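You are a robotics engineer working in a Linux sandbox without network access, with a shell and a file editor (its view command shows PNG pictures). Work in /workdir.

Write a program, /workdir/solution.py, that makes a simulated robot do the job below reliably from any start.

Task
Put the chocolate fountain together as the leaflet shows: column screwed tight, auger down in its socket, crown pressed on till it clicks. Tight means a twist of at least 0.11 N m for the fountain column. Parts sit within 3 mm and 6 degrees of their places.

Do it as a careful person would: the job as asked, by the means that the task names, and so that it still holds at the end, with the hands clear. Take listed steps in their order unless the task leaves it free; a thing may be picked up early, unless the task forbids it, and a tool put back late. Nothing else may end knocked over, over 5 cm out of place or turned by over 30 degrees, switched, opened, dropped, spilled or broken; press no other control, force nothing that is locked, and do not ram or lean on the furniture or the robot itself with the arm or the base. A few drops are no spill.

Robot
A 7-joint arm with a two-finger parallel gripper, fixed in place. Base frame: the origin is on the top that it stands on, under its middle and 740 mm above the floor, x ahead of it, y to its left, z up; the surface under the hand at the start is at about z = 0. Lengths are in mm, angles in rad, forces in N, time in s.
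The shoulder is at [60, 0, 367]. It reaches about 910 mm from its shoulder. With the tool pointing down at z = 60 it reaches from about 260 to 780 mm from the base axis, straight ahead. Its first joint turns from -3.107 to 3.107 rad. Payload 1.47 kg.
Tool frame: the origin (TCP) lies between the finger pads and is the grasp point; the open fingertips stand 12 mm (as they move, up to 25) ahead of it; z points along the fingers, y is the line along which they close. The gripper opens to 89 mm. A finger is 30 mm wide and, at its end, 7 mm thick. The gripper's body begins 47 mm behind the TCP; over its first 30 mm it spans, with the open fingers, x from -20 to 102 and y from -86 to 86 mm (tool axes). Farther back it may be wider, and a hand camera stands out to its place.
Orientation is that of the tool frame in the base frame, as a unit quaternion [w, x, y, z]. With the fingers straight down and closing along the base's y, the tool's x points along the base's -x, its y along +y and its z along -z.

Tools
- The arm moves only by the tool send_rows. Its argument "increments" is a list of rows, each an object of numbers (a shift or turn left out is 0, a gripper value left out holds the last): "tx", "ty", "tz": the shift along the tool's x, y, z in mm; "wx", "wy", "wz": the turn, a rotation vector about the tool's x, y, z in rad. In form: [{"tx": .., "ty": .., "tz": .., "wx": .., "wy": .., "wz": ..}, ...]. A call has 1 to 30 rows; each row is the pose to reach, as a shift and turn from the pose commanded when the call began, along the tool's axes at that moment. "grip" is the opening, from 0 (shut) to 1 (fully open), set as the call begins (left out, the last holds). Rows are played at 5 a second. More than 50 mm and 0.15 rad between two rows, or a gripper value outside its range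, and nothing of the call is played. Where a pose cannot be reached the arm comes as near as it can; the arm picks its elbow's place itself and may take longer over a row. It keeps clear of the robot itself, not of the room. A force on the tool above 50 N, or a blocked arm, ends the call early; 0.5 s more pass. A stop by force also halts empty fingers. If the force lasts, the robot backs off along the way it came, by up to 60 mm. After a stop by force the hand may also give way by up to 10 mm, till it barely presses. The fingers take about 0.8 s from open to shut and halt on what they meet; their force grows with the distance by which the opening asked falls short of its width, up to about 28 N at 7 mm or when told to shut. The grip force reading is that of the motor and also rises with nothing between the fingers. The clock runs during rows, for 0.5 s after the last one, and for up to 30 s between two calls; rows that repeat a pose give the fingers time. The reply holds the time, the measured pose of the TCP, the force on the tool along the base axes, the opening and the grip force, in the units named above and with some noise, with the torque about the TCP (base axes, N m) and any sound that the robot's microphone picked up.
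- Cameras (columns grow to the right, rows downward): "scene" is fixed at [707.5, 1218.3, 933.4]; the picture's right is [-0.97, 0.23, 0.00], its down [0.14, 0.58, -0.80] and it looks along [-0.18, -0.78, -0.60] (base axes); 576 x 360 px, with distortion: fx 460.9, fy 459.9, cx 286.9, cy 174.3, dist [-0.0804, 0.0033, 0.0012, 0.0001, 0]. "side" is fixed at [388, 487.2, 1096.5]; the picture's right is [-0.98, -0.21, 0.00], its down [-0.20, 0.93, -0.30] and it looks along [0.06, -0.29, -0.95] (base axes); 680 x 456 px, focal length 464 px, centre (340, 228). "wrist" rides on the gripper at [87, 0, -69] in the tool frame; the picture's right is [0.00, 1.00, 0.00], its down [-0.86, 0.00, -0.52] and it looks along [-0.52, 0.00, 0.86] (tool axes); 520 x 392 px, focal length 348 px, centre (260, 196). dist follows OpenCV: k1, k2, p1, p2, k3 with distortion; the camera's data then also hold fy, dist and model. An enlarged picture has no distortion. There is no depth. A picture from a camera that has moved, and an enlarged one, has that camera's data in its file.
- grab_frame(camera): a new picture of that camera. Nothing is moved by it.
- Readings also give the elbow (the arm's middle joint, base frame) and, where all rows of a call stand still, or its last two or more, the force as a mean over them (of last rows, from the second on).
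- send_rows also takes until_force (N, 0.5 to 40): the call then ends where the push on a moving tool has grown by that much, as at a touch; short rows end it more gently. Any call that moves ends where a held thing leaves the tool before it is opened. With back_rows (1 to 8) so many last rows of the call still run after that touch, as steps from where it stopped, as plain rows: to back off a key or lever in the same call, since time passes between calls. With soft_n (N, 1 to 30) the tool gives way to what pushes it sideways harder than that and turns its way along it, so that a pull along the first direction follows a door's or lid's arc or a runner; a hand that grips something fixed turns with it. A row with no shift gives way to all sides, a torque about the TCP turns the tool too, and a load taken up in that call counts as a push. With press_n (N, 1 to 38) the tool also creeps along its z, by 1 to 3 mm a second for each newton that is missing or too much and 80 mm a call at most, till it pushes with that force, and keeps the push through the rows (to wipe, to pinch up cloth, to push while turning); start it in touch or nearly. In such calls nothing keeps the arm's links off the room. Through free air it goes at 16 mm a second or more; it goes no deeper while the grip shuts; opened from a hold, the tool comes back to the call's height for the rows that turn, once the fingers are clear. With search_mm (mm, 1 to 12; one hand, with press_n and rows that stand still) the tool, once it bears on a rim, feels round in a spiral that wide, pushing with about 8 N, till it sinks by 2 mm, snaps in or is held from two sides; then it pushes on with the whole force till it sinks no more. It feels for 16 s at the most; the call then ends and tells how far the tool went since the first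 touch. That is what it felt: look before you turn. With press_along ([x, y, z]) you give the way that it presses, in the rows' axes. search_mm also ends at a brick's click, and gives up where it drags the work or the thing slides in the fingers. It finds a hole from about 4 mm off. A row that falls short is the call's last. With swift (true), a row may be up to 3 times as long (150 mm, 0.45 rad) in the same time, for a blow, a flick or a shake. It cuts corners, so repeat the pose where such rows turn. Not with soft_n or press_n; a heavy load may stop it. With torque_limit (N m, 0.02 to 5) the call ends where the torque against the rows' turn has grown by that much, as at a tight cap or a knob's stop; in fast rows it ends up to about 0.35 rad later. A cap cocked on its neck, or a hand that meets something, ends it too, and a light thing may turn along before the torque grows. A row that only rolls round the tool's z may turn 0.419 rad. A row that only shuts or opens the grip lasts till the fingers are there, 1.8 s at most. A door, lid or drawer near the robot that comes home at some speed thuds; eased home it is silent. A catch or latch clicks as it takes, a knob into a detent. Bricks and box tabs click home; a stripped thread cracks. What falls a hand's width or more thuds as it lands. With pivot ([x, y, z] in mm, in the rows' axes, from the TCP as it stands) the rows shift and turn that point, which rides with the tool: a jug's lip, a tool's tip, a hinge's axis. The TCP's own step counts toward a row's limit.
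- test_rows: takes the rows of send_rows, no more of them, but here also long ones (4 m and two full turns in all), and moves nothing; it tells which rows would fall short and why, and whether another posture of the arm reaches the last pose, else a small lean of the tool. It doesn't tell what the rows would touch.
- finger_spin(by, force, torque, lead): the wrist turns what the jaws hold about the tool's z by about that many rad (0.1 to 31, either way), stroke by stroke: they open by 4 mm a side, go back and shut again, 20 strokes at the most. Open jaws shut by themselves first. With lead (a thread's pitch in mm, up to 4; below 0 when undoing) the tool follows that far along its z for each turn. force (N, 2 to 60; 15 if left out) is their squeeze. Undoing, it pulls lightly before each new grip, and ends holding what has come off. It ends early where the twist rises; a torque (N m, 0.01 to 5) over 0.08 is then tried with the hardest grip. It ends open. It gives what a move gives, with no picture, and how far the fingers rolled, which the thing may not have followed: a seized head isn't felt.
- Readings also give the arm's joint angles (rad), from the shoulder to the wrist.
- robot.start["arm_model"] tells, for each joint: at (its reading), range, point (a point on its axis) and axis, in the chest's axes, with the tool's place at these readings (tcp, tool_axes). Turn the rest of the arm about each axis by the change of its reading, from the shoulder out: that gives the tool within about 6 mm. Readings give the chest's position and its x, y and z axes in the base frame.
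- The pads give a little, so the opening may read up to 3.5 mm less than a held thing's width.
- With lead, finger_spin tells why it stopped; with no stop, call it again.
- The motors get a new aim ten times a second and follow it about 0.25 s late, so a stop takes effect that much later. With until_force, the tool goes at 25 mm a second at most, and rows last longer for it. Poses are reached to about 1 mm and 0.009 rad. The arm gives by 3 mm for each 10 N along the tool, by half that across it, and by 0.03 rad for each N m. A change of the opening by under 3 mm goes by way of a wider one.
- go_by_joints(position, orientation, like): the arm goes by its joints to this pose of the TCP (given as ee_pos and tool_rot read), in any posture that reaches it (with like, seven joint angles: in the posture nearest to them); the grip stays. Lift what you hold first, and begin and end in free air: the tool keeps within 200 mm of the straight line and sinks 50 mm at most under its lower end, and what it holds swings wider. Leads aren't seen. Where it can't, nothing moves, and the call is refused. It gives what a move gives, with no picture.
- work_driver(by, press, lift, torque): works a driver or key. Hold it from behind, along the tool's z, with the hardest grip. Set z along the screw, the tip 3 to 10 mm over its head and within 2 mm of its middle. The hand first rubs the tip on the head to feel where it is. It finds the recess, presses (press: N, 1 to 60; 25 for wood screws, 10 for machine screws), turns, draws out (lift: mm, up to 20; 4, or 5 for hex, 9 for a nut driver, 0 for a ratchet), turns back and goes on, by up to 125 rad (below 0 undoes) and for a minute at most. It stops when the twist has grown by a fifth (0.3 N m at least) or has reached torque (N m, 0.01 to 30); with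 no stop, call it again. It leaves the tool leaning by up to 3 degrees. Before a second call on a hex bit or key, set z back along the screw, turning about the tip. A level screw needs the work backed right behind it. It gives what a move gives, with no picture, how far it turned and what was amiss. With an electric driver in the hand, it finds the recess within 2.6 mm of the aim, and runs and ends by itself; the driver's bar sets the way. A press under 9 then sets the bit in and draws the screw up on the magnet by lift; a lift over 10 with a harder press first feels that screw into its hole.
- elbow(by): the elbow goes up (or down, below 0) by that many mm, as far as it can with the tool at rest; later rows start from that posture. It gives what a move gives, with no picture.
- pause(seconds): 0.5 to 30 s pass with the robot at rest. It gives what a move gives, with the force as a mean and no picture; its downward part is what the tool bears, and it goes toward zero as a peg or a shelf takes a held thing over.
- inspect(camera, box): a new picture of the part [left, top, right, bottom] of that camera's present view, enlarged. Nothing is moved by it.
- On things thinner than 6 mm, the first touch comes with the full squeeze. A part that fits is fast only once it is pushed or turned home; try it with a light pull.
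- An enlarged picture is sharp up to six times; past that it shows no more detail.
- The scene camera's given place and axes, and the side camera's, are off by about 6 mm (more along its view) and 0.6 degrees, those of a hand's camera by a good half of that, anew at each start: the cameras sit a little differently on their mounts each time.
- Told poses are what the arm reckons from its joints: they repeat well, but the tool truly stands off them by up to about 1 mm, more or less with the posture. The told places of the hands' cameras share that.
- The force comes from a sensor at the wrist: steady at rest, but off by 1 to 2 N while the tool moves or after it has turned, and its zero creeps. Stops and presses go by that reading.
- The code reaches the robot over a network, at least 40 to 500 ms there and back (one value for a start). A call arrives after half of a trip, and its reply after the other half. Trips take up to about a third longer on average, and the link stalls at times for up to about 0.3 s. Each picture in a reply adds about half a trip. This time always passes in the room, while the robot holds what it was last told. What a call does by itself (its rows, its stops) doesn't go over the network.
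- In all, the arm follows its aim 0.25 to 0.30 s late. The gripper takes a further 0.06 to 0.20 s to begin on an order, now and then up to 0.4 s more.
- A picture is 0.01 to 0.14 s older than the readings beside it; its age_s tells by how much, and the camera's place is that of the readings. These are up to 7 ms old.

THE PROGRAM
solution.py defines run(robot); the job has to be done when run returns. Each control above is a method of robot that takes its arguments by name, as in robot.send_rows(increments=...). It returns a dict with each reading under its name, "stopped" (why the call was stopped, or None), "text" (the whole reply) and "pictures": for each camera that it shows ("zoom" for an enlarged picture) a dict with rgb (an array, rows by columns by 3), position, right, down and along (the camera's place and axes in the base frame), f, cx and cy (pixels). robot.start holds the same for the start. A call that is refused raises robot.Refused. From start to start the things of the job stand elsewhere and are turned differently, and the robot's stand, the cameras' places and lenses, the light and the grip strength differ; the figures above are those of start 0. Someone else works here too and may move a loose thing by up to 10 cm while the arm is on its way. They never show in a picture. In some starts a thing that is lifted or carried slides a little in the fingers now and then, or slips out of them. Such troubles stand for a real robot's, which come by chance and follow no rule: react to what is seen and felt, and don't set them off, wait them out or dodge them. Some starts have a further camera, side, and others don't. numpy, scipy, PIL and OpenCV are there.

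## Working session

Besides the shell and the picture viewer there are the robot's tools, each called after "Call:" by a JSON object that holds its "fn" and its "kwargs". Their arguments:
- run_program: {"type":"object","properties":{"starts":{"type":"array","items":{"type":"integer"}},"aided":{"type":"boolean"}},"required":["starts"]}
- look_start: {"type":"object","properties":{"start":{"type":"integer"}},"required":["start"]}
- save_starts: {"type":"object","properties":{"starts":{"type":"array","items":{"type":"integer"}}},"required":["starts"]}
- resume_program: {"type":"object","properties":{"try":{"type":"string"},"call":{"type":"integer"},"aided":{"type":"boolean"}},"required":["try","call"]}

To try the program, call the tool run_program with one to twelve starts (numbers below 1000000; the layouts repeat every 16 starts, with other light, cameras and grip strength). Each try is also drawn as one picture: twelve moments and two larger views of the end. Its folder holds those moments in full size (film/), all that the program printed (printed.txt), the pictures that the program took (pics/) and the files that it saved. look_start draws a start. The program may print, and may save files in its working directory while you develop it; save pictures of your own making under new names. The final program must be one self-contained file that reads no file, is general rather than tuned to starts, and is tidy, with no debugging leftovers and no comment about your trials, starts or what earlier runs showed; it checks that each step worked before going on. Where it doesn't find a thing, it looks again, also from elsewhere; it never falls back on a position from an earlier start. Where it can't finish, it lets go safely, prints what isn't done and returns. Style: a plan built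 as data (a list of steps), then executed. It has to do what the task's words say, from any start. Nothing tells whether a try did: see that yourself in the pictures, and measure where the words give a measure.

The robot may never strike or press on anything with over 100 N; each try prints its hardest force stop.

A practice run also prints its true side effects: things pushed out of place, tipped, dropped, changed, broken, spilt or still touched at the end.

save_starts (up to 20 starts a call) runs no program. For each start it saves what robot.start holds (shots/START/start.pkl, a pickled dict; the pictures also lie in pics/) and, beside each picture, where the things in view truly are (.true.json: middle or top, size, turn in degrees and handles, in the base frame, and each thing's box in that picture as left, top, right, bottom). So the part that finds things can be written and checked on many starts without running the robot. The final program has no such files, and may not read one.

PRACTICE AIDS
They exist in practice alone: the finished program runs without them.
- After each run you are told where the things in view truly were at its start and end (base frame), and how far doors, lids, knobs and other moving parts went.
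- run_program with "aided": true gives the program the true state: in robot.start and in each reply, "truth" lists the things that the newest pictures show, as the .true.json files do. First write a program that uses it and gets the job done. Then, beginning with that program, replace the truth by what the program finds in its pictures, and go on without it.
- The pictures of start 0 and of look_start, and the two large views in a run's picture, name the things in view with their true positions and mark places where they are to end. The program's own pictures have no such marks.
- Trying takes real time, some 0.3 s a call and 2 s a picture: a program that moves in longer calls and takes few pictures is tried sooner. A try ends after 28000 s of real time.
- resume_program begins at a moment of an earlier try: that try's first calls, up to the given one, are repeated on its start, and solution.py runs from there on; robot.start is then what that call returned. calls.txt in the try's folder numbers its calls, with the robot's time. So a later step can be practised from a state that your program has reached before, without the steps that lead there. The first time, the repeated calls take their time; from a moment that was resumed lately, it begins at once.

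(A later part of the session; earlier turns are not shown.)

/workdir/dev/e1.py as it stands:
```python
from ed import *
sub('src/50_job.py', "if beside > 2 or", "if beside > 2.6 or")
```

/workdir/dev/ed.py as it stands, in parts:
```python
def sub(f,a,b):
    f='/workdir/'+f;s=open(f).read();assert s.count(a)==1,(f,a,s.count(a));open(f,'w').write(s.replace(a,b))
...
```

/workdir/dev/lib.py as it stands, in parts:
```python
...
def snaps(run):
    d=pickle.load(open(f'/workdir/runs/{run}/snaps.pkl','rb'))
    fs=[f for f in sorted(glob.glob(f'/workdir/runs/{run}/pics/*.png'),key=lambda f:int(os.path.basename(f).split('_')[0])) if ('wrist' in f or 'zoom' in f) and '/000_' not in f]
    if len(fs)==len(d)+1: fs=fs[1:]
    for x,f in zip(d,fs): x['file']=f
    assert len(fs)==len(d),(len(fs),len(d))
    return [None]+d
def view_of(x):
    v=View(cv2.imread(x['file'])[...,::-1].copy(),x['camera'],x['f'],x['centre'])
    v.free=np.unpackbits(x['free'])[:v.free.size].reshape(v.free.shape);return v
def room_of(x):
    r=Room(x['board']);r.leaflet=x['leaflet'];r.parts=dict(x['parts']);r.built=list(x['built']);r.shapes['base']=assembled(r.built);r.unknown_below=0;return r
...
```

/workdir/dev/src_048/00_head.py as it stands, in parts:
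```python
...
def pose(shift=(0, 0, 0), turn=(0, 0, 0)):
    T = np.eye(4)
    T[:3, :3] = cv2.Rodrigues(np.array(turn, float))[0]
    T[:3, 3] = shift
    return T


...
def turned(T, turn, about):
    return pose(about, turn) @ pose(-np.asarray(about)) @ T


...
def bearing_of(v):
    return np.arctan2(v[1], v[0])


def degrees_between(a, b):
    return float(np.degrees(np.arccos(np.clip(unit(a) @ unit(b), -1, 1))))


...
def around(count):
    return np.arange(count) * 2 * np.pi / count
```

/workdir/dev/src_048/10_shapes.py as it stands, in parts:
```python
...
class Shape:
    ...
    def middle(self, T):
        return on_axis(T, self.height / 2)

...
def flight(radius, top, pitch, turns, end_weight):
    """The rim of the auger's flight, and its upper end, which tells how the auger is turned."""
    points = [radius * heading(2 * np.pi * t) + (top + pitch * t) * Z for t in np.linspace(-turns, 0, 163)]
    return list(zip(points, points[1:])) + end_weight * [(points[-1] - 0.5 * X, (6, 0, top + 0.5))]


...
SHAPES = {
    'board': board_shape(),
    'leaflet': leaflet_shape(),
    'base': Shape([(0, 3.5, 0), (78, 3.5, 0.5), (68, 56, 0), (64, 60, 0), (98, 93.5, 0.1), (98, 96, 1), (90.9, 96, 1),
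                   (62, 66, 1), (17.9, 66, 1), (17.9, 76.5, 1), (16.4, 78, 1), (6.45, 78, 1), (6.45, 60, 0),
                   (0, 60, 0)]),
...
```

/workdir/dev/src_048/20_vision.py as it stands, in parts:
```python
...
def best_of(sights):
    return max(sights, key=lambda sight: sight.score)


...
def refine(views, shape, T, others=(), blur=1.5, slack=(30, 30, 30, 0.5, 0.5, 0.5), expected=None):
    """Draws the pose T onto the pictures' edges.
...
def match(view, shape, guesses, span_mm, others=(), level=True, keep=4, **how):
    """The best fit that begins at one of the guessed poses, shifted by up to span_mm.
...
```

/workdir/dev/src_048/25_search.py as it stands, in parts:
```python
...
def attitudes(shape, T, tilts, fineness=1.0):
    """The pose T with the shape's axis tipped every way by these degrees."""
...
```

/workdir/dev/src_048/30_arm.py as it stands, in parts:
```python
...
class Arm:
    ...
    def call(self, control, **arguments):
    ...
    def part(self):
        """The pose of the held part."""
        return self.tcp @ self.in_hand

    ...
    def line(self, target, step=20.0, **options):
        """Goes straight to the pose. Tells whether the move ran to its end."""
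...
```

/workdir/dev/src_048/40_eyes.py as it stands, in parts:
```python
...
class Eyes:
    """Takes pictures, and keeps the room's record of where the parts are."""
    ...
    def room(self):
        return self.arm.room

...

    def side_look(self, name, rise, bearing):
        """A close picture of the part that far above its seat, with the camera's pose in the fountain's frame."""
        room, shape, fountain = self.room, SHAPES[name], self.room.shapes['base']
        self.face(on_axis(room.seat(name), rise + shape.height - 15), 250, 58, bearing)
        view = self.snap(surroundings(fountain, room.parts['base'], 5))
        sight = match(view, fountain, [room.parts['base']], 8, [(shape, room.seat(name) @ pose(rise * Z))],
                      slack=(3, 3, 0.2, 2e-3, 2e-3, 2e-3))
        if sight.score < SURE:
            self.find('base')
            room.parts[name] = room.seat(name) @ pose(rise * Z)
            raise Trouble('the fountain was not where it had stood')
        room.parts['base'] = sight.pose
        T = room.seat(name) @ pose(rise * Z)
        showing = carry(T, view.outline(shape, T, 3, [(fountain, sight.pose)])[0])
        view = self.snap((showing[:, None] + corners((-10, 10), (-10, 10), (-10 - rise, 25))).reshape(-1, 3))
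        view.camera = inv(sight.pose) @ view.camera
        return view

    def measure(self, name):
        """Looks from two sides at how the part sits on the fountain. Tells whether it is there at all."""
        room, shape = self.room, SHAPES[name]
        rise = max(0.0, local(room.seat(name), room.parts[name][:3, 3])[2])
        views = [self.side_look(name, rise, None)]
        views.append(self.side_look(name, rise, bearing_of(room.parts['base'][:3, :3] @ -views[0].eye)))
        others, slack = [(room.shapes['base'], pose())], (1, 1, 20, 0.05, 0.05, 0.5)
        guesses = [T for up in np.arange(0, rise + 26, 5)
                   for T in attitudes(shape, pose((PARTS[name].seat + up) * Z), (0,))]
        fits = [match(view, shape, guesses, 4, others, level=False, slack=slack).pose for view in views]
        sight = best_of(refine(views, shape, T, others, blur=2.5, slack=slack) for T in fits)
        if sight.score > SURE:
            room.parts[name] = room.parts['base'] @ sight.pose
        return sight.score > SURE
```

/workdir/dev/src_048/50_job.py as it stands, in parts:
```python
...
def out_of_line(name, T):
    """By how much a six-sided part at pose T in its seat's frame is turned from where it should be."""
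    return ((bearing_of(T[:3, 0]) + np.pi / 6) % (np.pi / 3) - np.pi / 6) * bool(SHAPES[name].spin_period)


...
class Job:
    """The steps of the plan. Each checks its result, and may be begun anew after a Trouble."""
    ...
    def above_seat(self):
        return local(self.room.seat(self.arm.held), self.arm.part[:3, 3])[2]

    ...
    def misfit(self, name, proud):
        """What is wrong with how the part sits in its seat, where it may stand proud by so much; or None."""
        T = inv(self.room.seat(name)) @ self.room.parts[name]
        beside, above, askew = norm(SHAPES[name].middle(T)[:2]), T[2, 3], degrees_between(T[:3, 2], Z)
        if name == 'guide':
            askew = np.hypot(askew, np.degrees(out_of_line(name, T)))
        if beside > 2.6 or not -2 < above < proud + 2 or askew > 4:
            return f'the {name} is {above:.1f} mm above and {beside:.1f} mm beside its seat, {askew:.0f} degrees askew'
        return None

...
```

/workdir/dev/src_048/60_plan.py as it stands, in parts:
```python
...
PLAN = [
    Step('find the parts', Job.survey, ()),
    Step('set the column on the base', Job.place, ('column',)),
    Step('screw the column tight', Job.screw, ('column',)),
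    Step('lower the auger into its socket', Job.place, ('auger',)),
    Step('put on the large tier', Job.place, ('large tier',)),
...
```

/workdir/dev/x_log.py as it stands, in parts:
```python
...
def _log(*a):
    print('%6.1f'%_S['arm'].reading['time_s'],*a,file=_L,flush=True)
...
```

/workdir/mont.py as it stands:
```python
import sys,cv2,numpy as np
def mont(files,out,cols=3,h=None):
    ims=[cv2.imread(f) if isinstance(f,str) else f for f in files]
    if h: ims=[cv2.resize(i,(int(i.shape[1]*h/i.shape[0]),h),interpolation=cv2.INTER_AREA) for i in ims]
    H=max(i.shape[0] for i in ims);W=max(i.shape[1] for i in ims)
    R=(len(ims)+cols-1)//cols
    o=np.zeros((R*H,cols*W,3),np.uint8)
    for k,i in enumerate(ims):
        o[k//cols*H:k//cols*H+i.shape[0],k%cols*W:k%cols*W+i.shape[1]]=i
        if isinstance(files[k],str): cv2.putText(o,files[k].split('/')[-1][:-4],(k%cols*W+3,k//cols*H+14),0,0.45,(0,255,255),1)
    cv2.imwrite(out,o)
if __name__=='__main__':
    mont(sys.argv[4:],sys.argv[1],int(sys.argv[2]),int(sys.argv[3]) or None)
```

View /workdir/v/a.png

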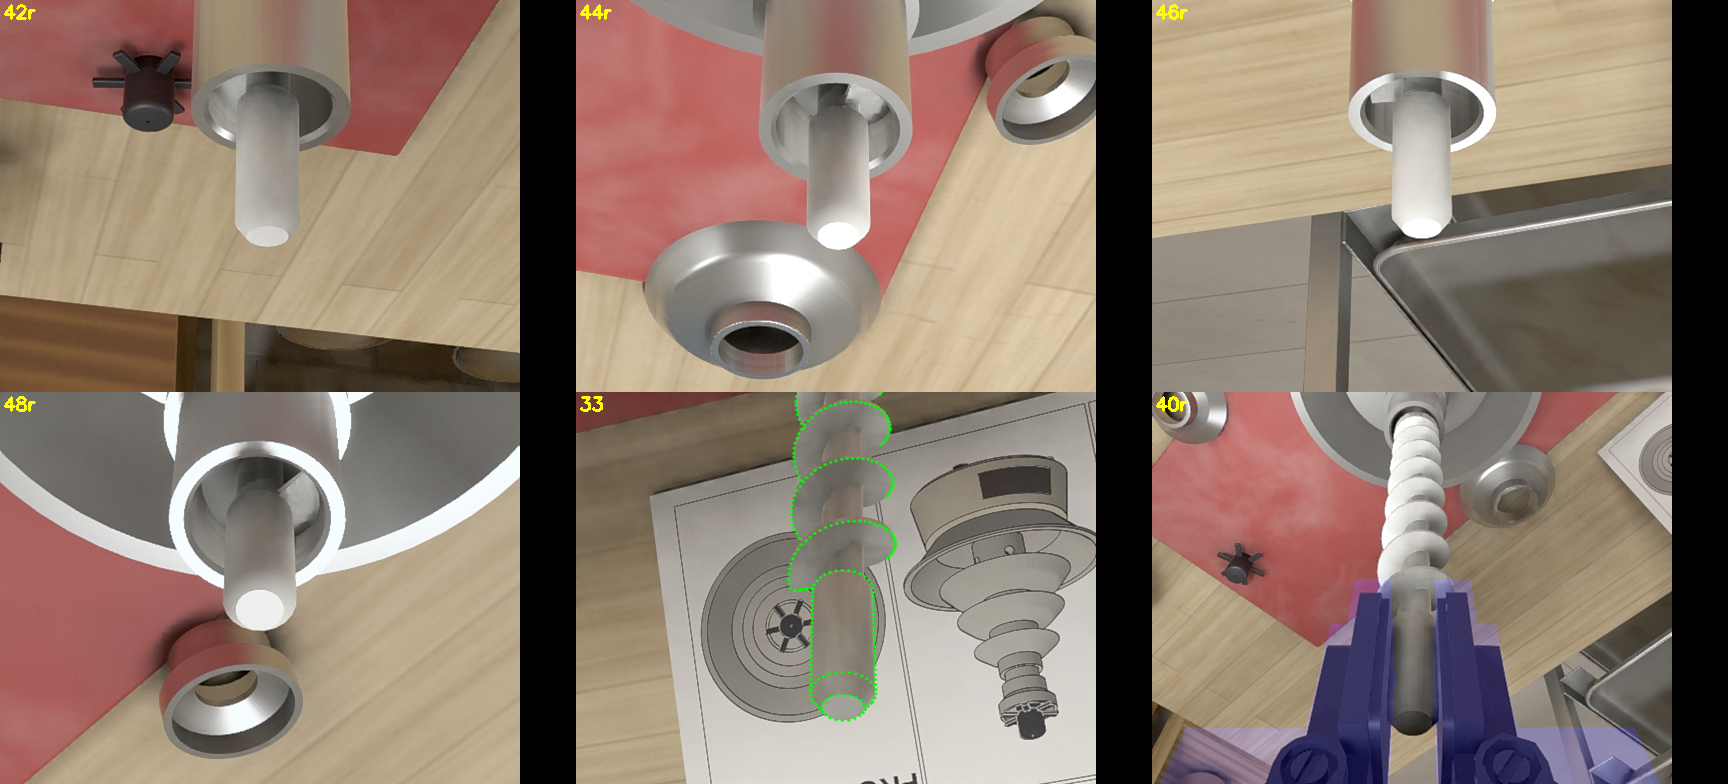

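```bash
cd /workdir/dev; python - <<'E'
from ed import *
f='src/40_eyes.py'
sub(f,"def side_look(self, name, rise, bearing):","def side_look(self, name, rise, slant, bearing=None):")
sub(f,"rise + shape.height - 15), 250, 58, bearing)","rise + shape.height - 15), 250, slant, bearing)")
sub(f,'''        """Looks from two sides at how the part sits on the fountain. Tells whether it is there at all."""
''','''        """Looks from two sides at how the part sits on the fountain. Tells whether it is there at all.

        The auger gets steeper looks as well, which show the end of its flight inside the column.
        """
''')
sub(f,'''        views = [self.side_look(name, rise, None)]
        views.append(self.side_look(name, rise, bearing_of(room.parts['base'][:3, :3] @ -views[0].eye)))
''','''        views = [self.side_look(name, rise, 58)]
        opposite = bearing_of(room.parts['base'][:3, :3] @ -views[0].eye)
        views.append(self.side_look(name, rise, 58, opposite))
        if name == 'auger':
            views += [self.side_look(name, rise, 28, opposite + np.pi / 2 + turn) for turn in around(3)]
''')
sub('src/50_job.py','''        beside, above, askew = norm(SHAPES[name].middle(T)[:2]), T[2, 3], degrees_between(T[:3, 2], Z)
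        if name == 'guide':
            askew = np.hypot(askew, np.degrees(out_of_line(name, T)))
''','''        beside, above = norm(SHAPES[name].middle(T)[:2]), T[2, 3]
        askew = np.hypot(degrees_between(T[:3, 2], Z), np.degrees(out_of_line(name, T)))
''')
E
cat > x_exp4.py <<'E'


# ---- experiment: seat the auger turned
ATTEMPTS=4
_rel=Job.release
def release(self):
    arm=self.arm
    if arm.held=='auger' and not _S.get('turned') and self.above_seat()<3:
        _S['turned']=1;a=np.radians(11)*(1 if int(arm.reading['time_s'])%2 else -1)
        arm.line(turned(arm.tcp,a*arm.part[:3,2],arm.part[:3,3]));_log('TURNED',np.degrees(a))
    _rel(self)
Job.release=release
_me=Eyes.measure
def measure(self,name):
    r=_me(self,name)
    if name=='auger':
        t={x['name']:x for x in self.arm.call('grab_frame',camera='scene').get('truth',[])}
        if 'fountain auger' in t and 'fountain base' in t: _log(' TRUE#%d'%_S['n'],(t['fountain auger']['yaw']-t['fountain base']['yaw']+180)%360-180,t['fountain auger']['centre'],t['fountain base']['yaw'])
    return r
Eyes.measure=measure
PLAN[4:]=[]
E
cd /workdir; dev/build.sh dev/x_log.py dev/x_exp4.py
```

```text
(no output)
```

Call:
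{"fn": "run_program", "kwargs": {"starts": [60000,60001,60004,60005,60008,60009,60010,60012,60013,60015], "aided": true}}

```text
start 60000: the program ran to its end; ended at 452 s after 275 calls; force stops 0; side effects: none; picture: runs/049_start60000/film.png
truly, at the start (base frame, mm): fountain base middle [445.0, 120.0, 58.0], turned -135.0 degrees; fountain auger middle [633.0, 166.0, 110.0], turned -135.0 degrees; large fountain tier middle [653.0, 402.0, 28.0], turned -40.0 degrees; medium fountain tier middle [542.0, -22.0, 25.0], turned 135.0 degrees; small fountain tier middle [219.0, 75.0, 22.0], turned 138.0 degrees; auger guide middle [244.0, -108.0, 26.0], turned -91.0 degrees; fountain column middle [332.0, -136.0, 93.0], turned 27.0 degrees; fountain crown middle [458.0, 320.0, 20.0], turned -69.0 degrees; red work board middle [463.0, 103.0, 20.0], turned -135.0 degrees; chocolate fountain leaflet middle [843.0, 109.0, 133.0], turned -132.0 degrees
truly, at the end (base frame, mm): fountain base middle [445.0, 120.0, 58.0], turned -135.0 degrees; fountain auger middle [446.0, 120.0, 170.0], turned -137.0 degrees; large fountain tier middle [653.0, 402.0, 28.0], turned -40.0 degrees; medium fountain tier middle [542.0, -22.0, 25.0], turned 135.0 degrees; small fountain tier middle [219.0, 75.0, 22.0], turned 138.0 degrees; auger guide middle [244.0, -108.0, 26.0], turned -91.0 degrees; fountain column middle [445.0, 120.0, 159.0], turned 102.0 degrees; fountain crown middle [458.0, 320.0, 20.0], turned -69.0 degrees; red work board middle [463.0, 103.0, 20.0], turned -135.0 degrees; cookie press leaflet middle [660.0, -94.0, 813.0], turned -135.0 degrees
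Trying to lower the auger into its socket: the auger is 0.1 mm above and 0.1 mm beside its seat, 11 degrees askew.
The fountain is put together.

start 60001: the program ran to its end; ended at 598 s after 338 calls; force stops 0; side effects: none; picture: runs/049_start60001/film.png
truly, at the start (base frame, mm): fountain base middle [415.0, -191.0, 58.0], turned -88.0 degrees; fountain auger middle [590.0, -324.0, 110.0], turned -179.0 degrees; large fountain tier middle [677.0, -219.0, 28.0], turned 92.0 degrees; medium fountain tier middle [129.0, -280.0, 26.0], turned 167.0 degrees; small fountain tier middle [239.0, -126.0, 24.0], turned 79.0 degrees; auger guide middle [262.0, -313.0, 26.0], turned -145.0 degrees; fountain column middle [412.0, -376.0, 93.0], turned 32.0 degrees; fountain crown middle [703.0, -340.0, 25.0], turned 89.0 degrees; red work board middle [423.0, -253.0, 20.0], turned -179.0 degrees
truly, at the end (base frame, mm): fountain base middle [415.0, -191.0, 58.0], turned -88.0 degrees; fountain auger middle [415.0, -191.0, 170.0], turned -30.0 degrees; large fountain tier middle [677.0, -219.0, 28.0], turned 92.0 degrees; medium fountain tier middle [129.0, -280.0, 26.0], turned 167.0 degrees; small fountain tier middle [239.0, -126.0, 24.0], turned 79.0 degrees; auger guide middle [262.0, -313.0, 26.0], turned -145.0 degrees; fountain column middle [415.0, -191.0, 159.0], turned 63.0 degrees; fountain crown middle [703.0, -340.0, 25.0], turned 89.0 degrees; red work board middle [423.0, -253.0, 20.0], turned -179.0 degrees
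Trying to lower the auger into its socket: the auger slipped out of the fingers.
Trying to lower the auger into its socket: the auger is 0.1 mm above and 0.3 mm beside its seat, 7 degrees askew.
The fountain is put together.

start 60004: the program ran to its end; ended at 459 s after 280 calls; force stops 0; side effects: none; picture: runs/049_start60004/film.png
truly, at the start (base frame, mm): fountain base middle [400.0, -230.0, 58.0], turned 180.0 degrees; fountain auger middle [565.0, -330.0, 110.0], turned 180.0 degrees; large fountain tier middle [704.0, -184.0, 28.0], turned -146.0 degrees; medium fountain tier middle [202.0, -339.0, 26.0], turned 95.0 degrees; small fountain tier middle [59.0, -349.0, 24.0], turned 112.0 degrees; auger guide middle [169.0, -239.0, 26.0], turned -96.0 degrees; fountain column middle [454.0, -374.0, 93.0], turned 159.0 degrees; fountain crown middle [239.0, -145.0, 25.0], turned -118.0 degrees; red work board middle [400.0, -255.0, 20.0], turned 180.0 degrees
truly, at the end (base frame, mm): fountain base middle [400.0, -230.0, 58.0], turned 180.0 degrees; fountain auger middle [400.0, -230.0, 170.0], turned 177.0 degrees; large fountain tier middle [704.0, -184.0, 28.0], turned -146.0 degrees; medium fountain tier middle [202.0, -339.0, 26.0], turned 95.0 degrees; small fountain tier middle [59.0, -349.0, 24.0], turned 112.0 degrees; auger guide middle [169.0, -239.0, 26.0], turned -96.0 degrees; fountain column middle [400.0, -230.0, 159.0], turned -172.0 degrees; fountain crown middle [239.0, -145.0, 25.0], turned -118.0 degrees; red work board middle [400.0, -255.0, 20.0], turned 180.0 degrees
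Trying to lower the auger into its socket: the auger is 0.3 mm above and 0.2 mm beside its seat, 10 degrees askew.
The fountain is put together.

start 60005: the program ran to its end; ended at 595 s after 279 calls; force stops 0; side effects: none; picture: runs/049_start60005/film.png
truly, at the start (base frame, mm): fountain base middle [350.0, 280.0, 58.0], turned 0.0 degrees; fountain auger middle [185.0, 380.0, 110.0], turned 0.0 degrees; large fountain tier middle [78.0, 378.0, 28.0], turned 157.0 degrees; medium fountain tier middle [641.0, 471.0, 22.0], turned -71.0 degrees; small fountain tier middle [672.0, 297.0, 24.0], turned -98.0 degrees; auger guide middle [394.0, 494.0, 16.0], turned -136.0 degrees; fountain column middle [529.0, 438.0, 93.0], turned 105.0 degrees; fountain crown middle [314.0, 128.0, 15.0], turned 2.0 degrees; chocolate fountain leaflet middle [30.0, 578.0, 133.0], turned -1.0 degrees
truly, at the end (base frame, mm): fountain base middle [350.0, 280.0, 58.0], turned 0.0 degrees; fountain auger middle [350.0, 280.0, 170.0], turned -61.0 degrees; large fountain tier middle [78.0, 378.0, 28.0], turned 157.0 degrees; medium fountain tier middle [641.0, 471.0, 22.0], turned -71.0 degrees; small fountain tier middle [672.0, 297.0, 24.0], turned -98.0 degrees; auger guide middle [394.0, 494.0, 16.0], turned -136.0 degrees; fountain column middle [350.0, 280.0, 159.0], turned -180.0 degrees; fountain crown middle [314.0, 128.0, 15.0], turned 2.0 degrees; red work board middle [350.0, 305.0, 20.0], turned 0.0 degrees
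Trying to lower the auger into its socket: the auger is -0.1 mm above and 0.1 mm beside its seat, 11 degrees askew.
The fountain is put together.

start 60008: the program ran to its end; ended at 545 s after 285 calls; force stops 0; side effects: none; picture: runs/049_start60008/film.png
truly, at the start (base frame, mm): fountain base middle [497.0, -203.0, 58.0], turned -86.0 degrees; fountain auger middle [665.0, -330.0, 110.0], turned 180.0 degrees; large fountain tier middle [860.0, -167.0, 25.0], turned -23.0 degrees; medium fountain tier middle [161.0, -328.0, 26.0], turned 151.0 degrees; small fountain tier middle [302.0, -90.0, 20.0], turned -99.0 degrees; auger guide middle [327.0, -237.0, 26.0], turned 39.0 degrees; fountain column middle [478.0, -378.0, 93.0], turned -120.0 degrees; fountain crown middle [651.0, -228.0, 25.0], turned 126.0 degrees; red work board middle [500.0, -255.0, 20.0], turned 180.0 degrees
truly, at the end (base frame, mm): fountain base middle [497.0, -203.0, 58.0], turned -86.0 degrees; fountain auger middle [496.0, -203.0, 170.0], turned -147.0 degrees; large fountain tier middle [860.0, -167.0, 25.0], turned -23.0 degrees; medium fountain tier middle [161.0, -328.0, 26.0], turned 151.0 degrees; small fountain tier middle [302.0, -90.0, 20.0], turned -99.0 degrees; auger guide middle [327.0, -237.0, 26.0], turned 39.0 degrees; fountain column middle [497.0, -203.0, 159.0], turned -90.0 degrees; fountain crown middle [651.0, -228.0, 25.0], turned 126.0 degrees; red work board middle [500.0, -255.0, 20.0], turned 180.0 degrees
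Trying to lower the auger into its socket: the auger is 0.1 mm above and 0.1 mm beside its seat, 11 degrees askew.
The fountain is put together.

start 60009: the program ran to its end; ended at 537 s after 280 calls; force stops 0; side effects: none; picture: runs/049_start60009/film.png
truly, at the start (base frame, mm): fountain base middle [450.0, -180.0, 58.0], turned 180.0 degrees; fountain auger middle [615.0, -280.0, 110.0], turned 180.0 degrees; large fountain tier middle [732.0, -270.0, 28.0], turned 160.0 degrees; medium fountain tier middle [68.0, -262.0, 22.0], turned 25.0 degrees; small fountain tier middle [281.0, -66.0, 24.0], turned -126.0 degrees; auger guide middle [279.0, -237.0, 26.0], turned -60.0 degrees; fountain column middle [289.0, -326.0, 93.0], turned 98.0 degrees; fountain crown middle [599.0, -26.0, 15.0], turned 34.0 degrees; chip cookie middle [439.0, -751.0, 419.0], turned -174.0 degrees; red work board middle [450.0, -205.0, 20.0], turned 180.0 degrees; chocolate cookie middle [349.0, -757.0, 419.0], turned 180.0 degrees; sweet bun middle [382.0, -772.0, 284.0]; cherry cookie middle [529.0, -744.0, 419.0], turned 167.0 degrees; sweet bun middle [509.0, -758.0, 286.0]
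truly, at the end (base frame, mm): fountain base middle [450.0, -180.0, 58.0], turned 180.0 degrees; fountain auger middle [450.0, -180.0, 170.0], turned 179.0 degrees; large fountain tier middle [732.0, -270.0, 28.0], turned 160.0 degrees; medium fountain tier middle [68.0, -262.0, 22.0], turned 25.0 degrees; small fountain tier middle [281.0, -66.0, 24.0], turned -126.0 degrees; auger guide middle [279.0, -237.0, 26.0], turned -60.0 degrees; fountain column middle [450.0, -180.0, 159.0], turned 115.0 degrees; fountain crown middle [599.0, -26.0, 15.0], turned 34.0 degrees; red work board middle [450.0, -205.0, 20.0], turned 180.0 degrees
Trying to lower the auger into its socket: the auger is 0.0 mm above and 0.0 mm beside its seat, 6 degrees askew.
The fountain is put together.

start 60010: the program ran to its end; ended at 458 s after 279 calls; force stops 0; side effects: none; picture: runs/049_start60010/film.png
truly, at the start (base frame, mm): fountain base middle [552.0, 156.0, 58.0], turned -135.0 degrees; fountain auger middle [739.0, 202.0, 110.0], turned -135.0 degrees; large fountain tier middle [738.0, 407.0, 28.0], turned 168.0 degrees; medium fountain tier middle [684.0, 8.0, 22.0], turned 89.0 degrees; small fountain tier middle [400.0, 67.0, 24.0], turned -135.0 degrees; auger guide middle [479.0, -97.0, 26.0], turned -148.0 degrees; fountain column middle [322.0, -146.0, 83.0], turned 117.0 degrees; fountain crown middle [416.0, 236.0, 15.0], turned 58.0 degrees; chocolate cookie middle [888.0, -323.0, 419.0], turned -135.0 degrees
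truly, at the end (base frame, mm): fountain base middle [552.0, 156.0, 58.0], turned -135.0 degrees; fountain auger middle [551.0, 155.0, 170.0], turned 163.0 degrees; large fountain tier middle [738.0, 407.0, 28.0], turned 168.0 degrees; medium fountain tier middle [684.0, 8.0, 22.0], turned 89.0 degrees; small fountain tier middle [400.0, 67.0, 24.0], turned -135.0 degrees; auger guide middle [479.0, -97.0, 26.0], turned -148.0 degrees; fountain column middle [552.0, 156.0, 159.0], turned 128.0 degrees; fountain crown middle [416.0, 236.0, 15.0], turned 58.0 degrees; red work board middle [569.0, 138.0, 20.0], turned -135.0 degrees
Trying to lower the auger into its socket: the auger is 0.1 mm above and 0.2 mm beside its seat, 10 degrees askew.
The fountain is put together.

start 60012: the program ran to its end; ended at 455 s after 280 calls; force stops 0; side effects: none; picture: runs/049_start60012/film.png
truly, at the start (base frame, mm): fountain base middle [361.0, -186.0, 55.0], turned -174.0 degrees; fountain auger middle [565.0, -380.0, 110.0], turned 180.0 degrees; large fountain tier middle [717.0, -287.0, 28.0], turned -159.0 degrees; medium fountain tier middle [75.0, -379.0, 26.0], turned -144.0 degrees; small fountain tier middle [192.0, -240.0, 24.0], turned 167.0 degrees; auger guide middle [174.0, -83.0, 16.0], turned 50.0 degrees; fountain column middle [508.0, -231.0, 93.0], turned -1.0 degrees; fountain crown middle [477.0, -422.0, 25.0], turned 147.0 degrees; red work board middle [400.0, -305.0, 20.0], turned 180.0 degrees
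truly, at the end (base frame, mm): fountain base middle [363.0, -183.0, 55.0], turned -178.0 degrees; fountain auger middle [363.0, -172.0, 166.0], turned -178.0 degrees; large fountain tier middle [717.0, -287.0, 28.0], turned -159.0 degrees; medium fountain tier middle [75.0, -379.0, 26.0], turned -144.0 degrees; small fountain tier middle [192.0, -240.0, 24.0], turned 167.0 degrees; auger guide middle [174.0, -83.0, 16.0], turned 50.0 degrees; fountain column middle [363.0, -174.0, 155.0], turned 41.0 degrees; fountain crown middle [477.0, -422.0, 25.0], turned 147.0 degrees; red work board middle [400.0, -305.0, 20.0], turned 180.0 degrees
Trying to lower the auger into its socket: the auger is 0.1 mm above and 0.9 mm beside its seat, 11 degrees askew.
The fountain is put together.

start 60013: the program ran to its end; ended at 498 s after 280 calls; force stops 0; side effects: none; picture: runs/049_start60013/film.png
truly, at the start (base frame, mm): fountain base middle [444.0, -82.0, 54.0], turned 6.0 degrees; fountain auger middle [652.0, -287.0, 110.0], turned -180.0 degrees; large fountain tier middle [777.0, -79.0, 28.0], turned 117.0 degrees; medium fountain tier middle [223.0, -344.0, 26.0], turned -74.0 degrees; small fountain tier middle [271.0, -143.0, 24.0], turned 80.0 degrees; auger guide middle [272.0, 30.0, 16.0], turned 137.0 degrees; fountain column middle [337.0, -255.0, 93.0], turned 82.0 degrees; fountain crown middle [431.0, -322.0, 25.0], turned 4.0 degrees; chocolate cookie middle [400.0, -757.0, 419.0], turned 180.0 degrees
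truly, at the end (base frame, mm): fountain base middle [444.0, -81.0, 54.0], turned 6.0 degrees; fountain auger middle [443.0, -68.0, 165.0], turned -174.0 degrees; large fountain tier middle [777.0, -79.0, 28.0], turned 117.0 degrees; medium fountain tier middle [223.0, -344.0, 26.0], turned -74.0 degrees; small fountain tier middle [271.0, -143.0, 24.0], turned 80.0 degrees; auger guide middle [272.0, 30.0, 16.0], turned 137.0 degrees; fountain column middle [444.0, -70.0, 154.0], turned 100.0 degrees; fountain crown middle [431.0, -322.0, 25.0], turned 4.0 degrees; red work board middle [487.0, -213.0, 20.0], turned -180.0 degrees
Trying to lower the auger into its socket: the auger is 0.0 mm above and 0.4 mm beside its seat, 21 degrees askew.
The fountain is put together.

start 60015: the program ran to its end; ended at 582 s after 276 calls; force stops 0; side effects: none; picture: runs/049_start60015/film.png
truly, at the start (base frame, mm): fountain base middle [500.0, -280.0, 58.0], turned 180.0 degrees; fountain auger middle [665.0, -380.0, 110.0], turned 180.0 degrees; large fountain tier middle [788.0, -361.0, 28.0], turned -101.0 degrees; medium fountain tier middle [197.0, -436.0, 26.0], turned 51.0 degrees; small fountain tier middle [307.0, -243.0, 24.0], turned -7.0 degrees; auger guide middle [441.0, -493.0, 16.0], turned 110.0 degrees; fountain column middle [330.0, -340.0, 93.0], turned -13.0 degrees; fountain crown middle [508.0, -131.0, 15.0], turned 45.0 degrees; red work board middle [500.0, -305.0, 20.0], turned 180.0 degrees
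truly, at the end (base frame, mm): fountain base middle [500.0, -280.0, 58.0], turned 179.0 degrees; fountain auger middle [500.0, -281.0, 170.0], turned 120.0 degrees; large fountain tier middle [788.0, -361.0, 28.0], turned -101.0 degrees; medium fountain tier middle [197.0, -436.0, 26.0], turned 51.0 degrees; small fountain tier middle [307.0, -243.0, 24.0], turned -7.0 degrees; auger guide middle [441.0, -493.0, 16.0], turned 110.0 degrees; fountain column middle [500.0, -280.0, 159.0], turned 17.0 degrees; fountain crown middle [508.0, -131.0, 15.0], turned 45.0 degrees; red work board middle [500.0, -305.0, 20.0], turned 180.0 degrees
Trying to lower the auger into its socket: the auger is -0.0 mm above and 0.2 mm beside its seat, 13 degrees askew.
The fountain is put together.
```

```bash
cd /workdir/runs; for d in 049_*; do echo -n "$d: "; grep -E "measure#.* auger|TRUE" $d/log.txt | sed -E 's/.*measure#([0-9]+) auger (True|False).*\] ([0-9.]+) \[.* yaw(-?[0-9]+) base.*/| #\1 \2 \4/; s/.*TRUE#[0-9]+ ([-0-9.]+) .*/(\1)/' | tr '\n' ' '; echo; done; awk '/TURNED/,0' 049_start60013/log.txt | cut -c1-170
```

```text
049_start60000: | #50 True -11 (-13.0) | #60 True -10 (-13.0) | #75 True -1 (-2.0) 
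049_start60001: | #62 True -7 (54.0) | #72 True 55 (54.0) | #87 True 60 (58.0) 
049_start60004: | #50 True 10 (9.0) | #60 True 11 (9.0) | #75 True -0 (-3.0) 
049_start60005: | #51 True -71 (-72.0) | #61 True -71 (-72.0) | #76 True -60 (-61.0) 
049_start60008: | #51 True -49 (-50.0) | #61 True -49 (-50.0) | #76 True -60 (-61.0) 
049_start60009: | #50 True -6 (-12.0) | #60 True -11 (-12.0) | #75 True 0 (-1.0) 
049_start60010: | #50 True -70 (-70.0) | #60 True -68 (-70.0) | #75 True -61 (-62.0) 
049_start60012: | #50 True 11 (10.0) | #60 True 11 (10.0) | #75 True 0 (0.0) 
049_start60013: | #51 True -159 (166.0) | #61 True 166 (166.0) | #76 True -179 (-180.0) 
049_start60015: | #50 True -47 (-47.0) | #60 True -48 (-47.0) | #75 True -60 (-59.0) 
 348.2 TURNED -11.0
 390.2  measure#51 auger True [0.53, 0.62, 0.56, 0.55] 0.17 [-0.   0.4  0. ] ax[0.1 0.1] t0.2 yaw-159 base [443.9 -86.2   6.3] ax[-0.1  6.2] t6.2 yaw6
 390.2  TRUE#51 166.0 [444.0, -69.0, 165.0] 6.0
 426.1  measure#61 auger True [0.52, 0.6, 0.65, 0.61] 0.64 [0.1 0.2 0. ] ax[0.1 0.3] t0.3 yaw166 base [443.6 -85.6   6.2] ax[-0.1  6.2] t6.2 yaw6
 426.1  TRUE#61 166.0 [444.0, -69.0, 165.0] 6.0
 431.9  spot#62 auger 0.49 [441.3 -68.2 165.1] ax[1.  6.2] t6.3 yaw-160 d [-2.1 -0.1 -0.2]
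 440.8  spot#63 auger 0.53 [441.5 -68.9 164.4] ax[0.6 6.8] t6.8 yaw168 d [ 0.2 -0.6 -0.7]
 445.9  picked auger None lean -0 gap 12.0
 447.3  hand#64 True 0.37 d [ 0.2  0.4 -0. ] [-0.3  0.1 -0. ] y0.6 gap 12.0
 450.4  fount#65 True 0.67 d [-0.7 -0.4 -0. ]
 452.0  hand#66 True 0.35 d [ 0.2 -0.3 -0. ] [-0.1  0.1  0. ] y-0.1 gap 12.0
 458.9   call 251 send_rows stopped in row 3: TOUCH None [] [443.1, -57.5, 262.3] F [0.3, -0.4, 0.0] M [0.04, 0.01, 0.0] gap 12.0 
 458.9  lower ('auger', 0) True -0.9
 496.5  measure#76 auger True [0.58, 0.6, 0.62, 0.59] 0.53 [0.1 1.1 0. ] ax[0.2 0.3] t0.4 yaw-179 base [444.  -85.9   6.2] ax[-0.1  6.2] t6.2 yaw6
 496.5  TRUE#76 -180.0 [443.0, -68.0, 165.0] 6.0
```

```bash
cd /workdir/dev; cat > t10.py <<'E'
from lib import *
import re
sh=SHAPES['auger']
def cases():
    for d in sorted(glob.glob('/workdir/runs/049_*')):
        run=os.path.basename(d);S=snaps(run)
        for n,y in re.findall(r'TRUE#(\d+) ([-0-9.]+)',open(d+'/log.txt').read()):
            n=int(n);vs=[]
            for k in range(n-8,n+1,2):
                v=view_of(S[k]);v.camera=inv(S[k]['parts']['base'])@v.camera;vs.append(v)
            yield run[-5:],n,float(y),vs,room_of(S[n])
wrap=lambda a:(a+180)%360-180
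yaw=lambda T:np.degrees(bearing_of(T[:3,0]))
if __name__=='__main__':
  for i,(run,n,y,views,room) in enumerate(cases()):
    if i%2!=int(sys.argv[1]): continue
    others,slack=[(room.shapes['base'],pose())],(1,1,20,.05,.05,.5)
    guesses=[T for up in np.arange(0,26,5) for T in attitudes(sh,pose((60+up)*Z),(0,))]
    fits=[match(v,sh,guesses,4,others,level=False,slack=slack).pose for v in views]
    s=best_of(refine(views,sh,T,others,blur=2.5,slack=slack) for T in fits)
    t=time.process_time()
    r=sorted((refine(views,sh,s.pose@pose(turn=a*Z),others,blur=1,slack=slack) for a in around(30)),key=lambda s:-s.score)
    alt=next(x for x in r if abs(wrap(yaw(x.pose)-y))>5)
    print(run,n,'old %.2f %.1f'%(s.score,wrap(yaw(s.pose)-y)),'scan %.2f %.1f z%.1f'%(r[0].score,wrap(yaw(r[0].pose)-y),r[0].pose[2,3]-60),'alt %.2f %.0f'%(alt.score,wrap(yaw(alt.pose)-y)),'%.1fs'%(time.process_time()-t),flush=True)
E
(timeout 550 python t10.py 0 > /tmp/a.txt 2>&1 & timeout 550 python t10.py 1 > /tmp/b.txt 2>&1; wait); sort /tmp/a.txt /tmp/b.txt
```

```text
60000 50 old 0.60 2.2 scan 0.60 2.2 z0.1 alt 0.57 9 1.0s
60000 60 old 0.55 2.8 scan 0.54 2.7 z0.1 alt 0.50 -9 1.0s
60000 75 old 0.60 1.4 scan 0.59 1.5 z0.1 alt 0.54 9 1.0s
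60001 62 old 0.57 -61.3 scan 0.63 2.0 z0.1 alt 0.58 6 1.0s
60001 72 old 0.64 1.3 scan 0.64 1.2 z-0.0 alt 0.57 -35 1.1s
60001 87 old 0.61 1.9 scan 0.62 1.7 z0.0 alt 0.56 17 1.1s
60004 50 old 0.60 1.2 scan 0.60 1.3 z0.3 alt 0.55 26 1.1s
60004 60 old 0.56 2.3 scan 0.56 2.3 z0.2 alt 0.52 10 1.1s
60004 75 old 0.56 2.7 scan 0.55 2.5 z0.1 alt 0.50 18 1.1s
60005 51 old 0.60 1.4 scan 0.60 1.5 z-0.1 alt 0.54 45 1.1s
60005 61 old 0.60 0.8 scan 0.60 1.0 z-0.1 alt 0.54 17 1.1s
60005 76 old 0.58 1.1 scan 0.58 1.2 z-0.0 alt 0.54 19 1.1s
60008 51 old 0.59 1.3 scan 0.59 1.4 z0.1 alt 0.52 27 1.1s
60008 61 old 0.61 1.0 scan 0.61 1.0 z0.0 alt 0.55 48 1.1s
60008 76 old 0.59 0.6 scan 0.59 0.8 z0.2 alt 0.51 21 1.1s
60009 50 old 0.59 5.7 scan 0.59 1.0 z-0.0 alt 0.59 6 1.1s
60009 60 old 0.59 1.4 scan 0.60 1.5 z0.0 alt 0.57 7 1.1s
60009 75 old 0.58 1.2 scan 0.58 1.5 z0.0 alt 0.52 9 1.1s
60010 50 old 0.57 0.2 scan 0.57 0.2 z0.1 alt 0.51 30 1.0s
60010 60 old 0.57 1.6 scan 0.58 1.6 z0.0 alt 0.50 57 1.0s
60010 75 old 0.62 1.0 scan 0.62 1.0 z-0.0 alt 0.53 22 1.1s
60012 50 old 0.53 1.1 scan 0.53 1.2 z0.1 alt 0.48 7 1.1s
60012 60 old 0.55 1.0 scan 0.56 1.0 z-0.1 alt 0.47 -28 1.1s
60012 75 old 0.59 0.2 scan 0.59 0.2 z0.2 alt 0.52 25 1.0s
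60013 51 old 0.55 35.1 scan 0.63 -0.1 z0.0 alt 0.55 33 1.1s
60013 61 old 0.64 -0.0 scan 0.64 -0.1 z0.0 alt 0.56 106 1.0s
60013 76 old 0.65 0.5 scan 0.65 0.5 z0.1 alt 0.59 12 1.1s
60015 50 old 0.65 0.0 scan 0.65 -0.0 z-0.0 alt 0.57 9 1.1s
60015 60 old 0.65 -0.5 scan 0.64 -0.5 z-0.0 alt 0.56 -37 1.0s
60015 75 old 0.65 -0.6 scan 0.65 -0.6 z0.0 alt 0.58 -20 1.1s
```

```bash
cd /workdir/dev; python - <<'E'
from ed import *
sub('src/40_eyes.py','''        sight = best_of(refine(views, shape, T, others, blur=2.5, slack=slack) for T in fits)
''','''        sight = best_of(refine(views, shape, T, others, blur=2.5, slack=slack) for T in fits)
        if name == 'auger':
            spun = [sight.pose @ pose(turn=spin * Z) for spin in around(30)]
            sight = best_of(refine(views, shape, T, others, blur=1, slack=slack) for T in spun)
''')
sub('src/10_shapes.py',"[(points[-1] - 0.5 * X, (6, 0, top + 0.5))]","[(points[-1] + (-0.5, 0.2, 0), (6, 0.15, top + 0.5))]")
E
(timeout 550 python t10.py 0 > /tmp/a.txt 2>&1 & timeout 550 python t10.py 1 > /tmp/b.txt 2>&1; wait); sort /tmp/a.txt /tmp/b.txt | awk '{printf "%s ", $8} END {print ""}'; cd /workdir; dev/build.sh; awk 'length>120' solution.py | wc -l; python -c "import solution; print(len(solution.PLAN), solution.ATTEMPTS)"; grep -cE "pickle|truth|_log|import os" solution.py; cp solution.py dev/solution_050.py
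```

```text
1.1 1.6 0.4 0.9 0.1 0.5 0.0 1.2 1.3 0.1 -0.1 0.0 0.3 0.0 -0.4 4.8 0.3 0.5 -0.9 0.4 -0.3 0.0 -0.2 -1.0 -1.3 -1.2 -0.6 -1.2 -1.7 -1.9 
0
11 14
0
```

```bash
cd /workdir; cmp solution.py dev/solution_050.py && echo same; ls runs | tail -2
```

```text
same
049_start60013
049_start60015
```

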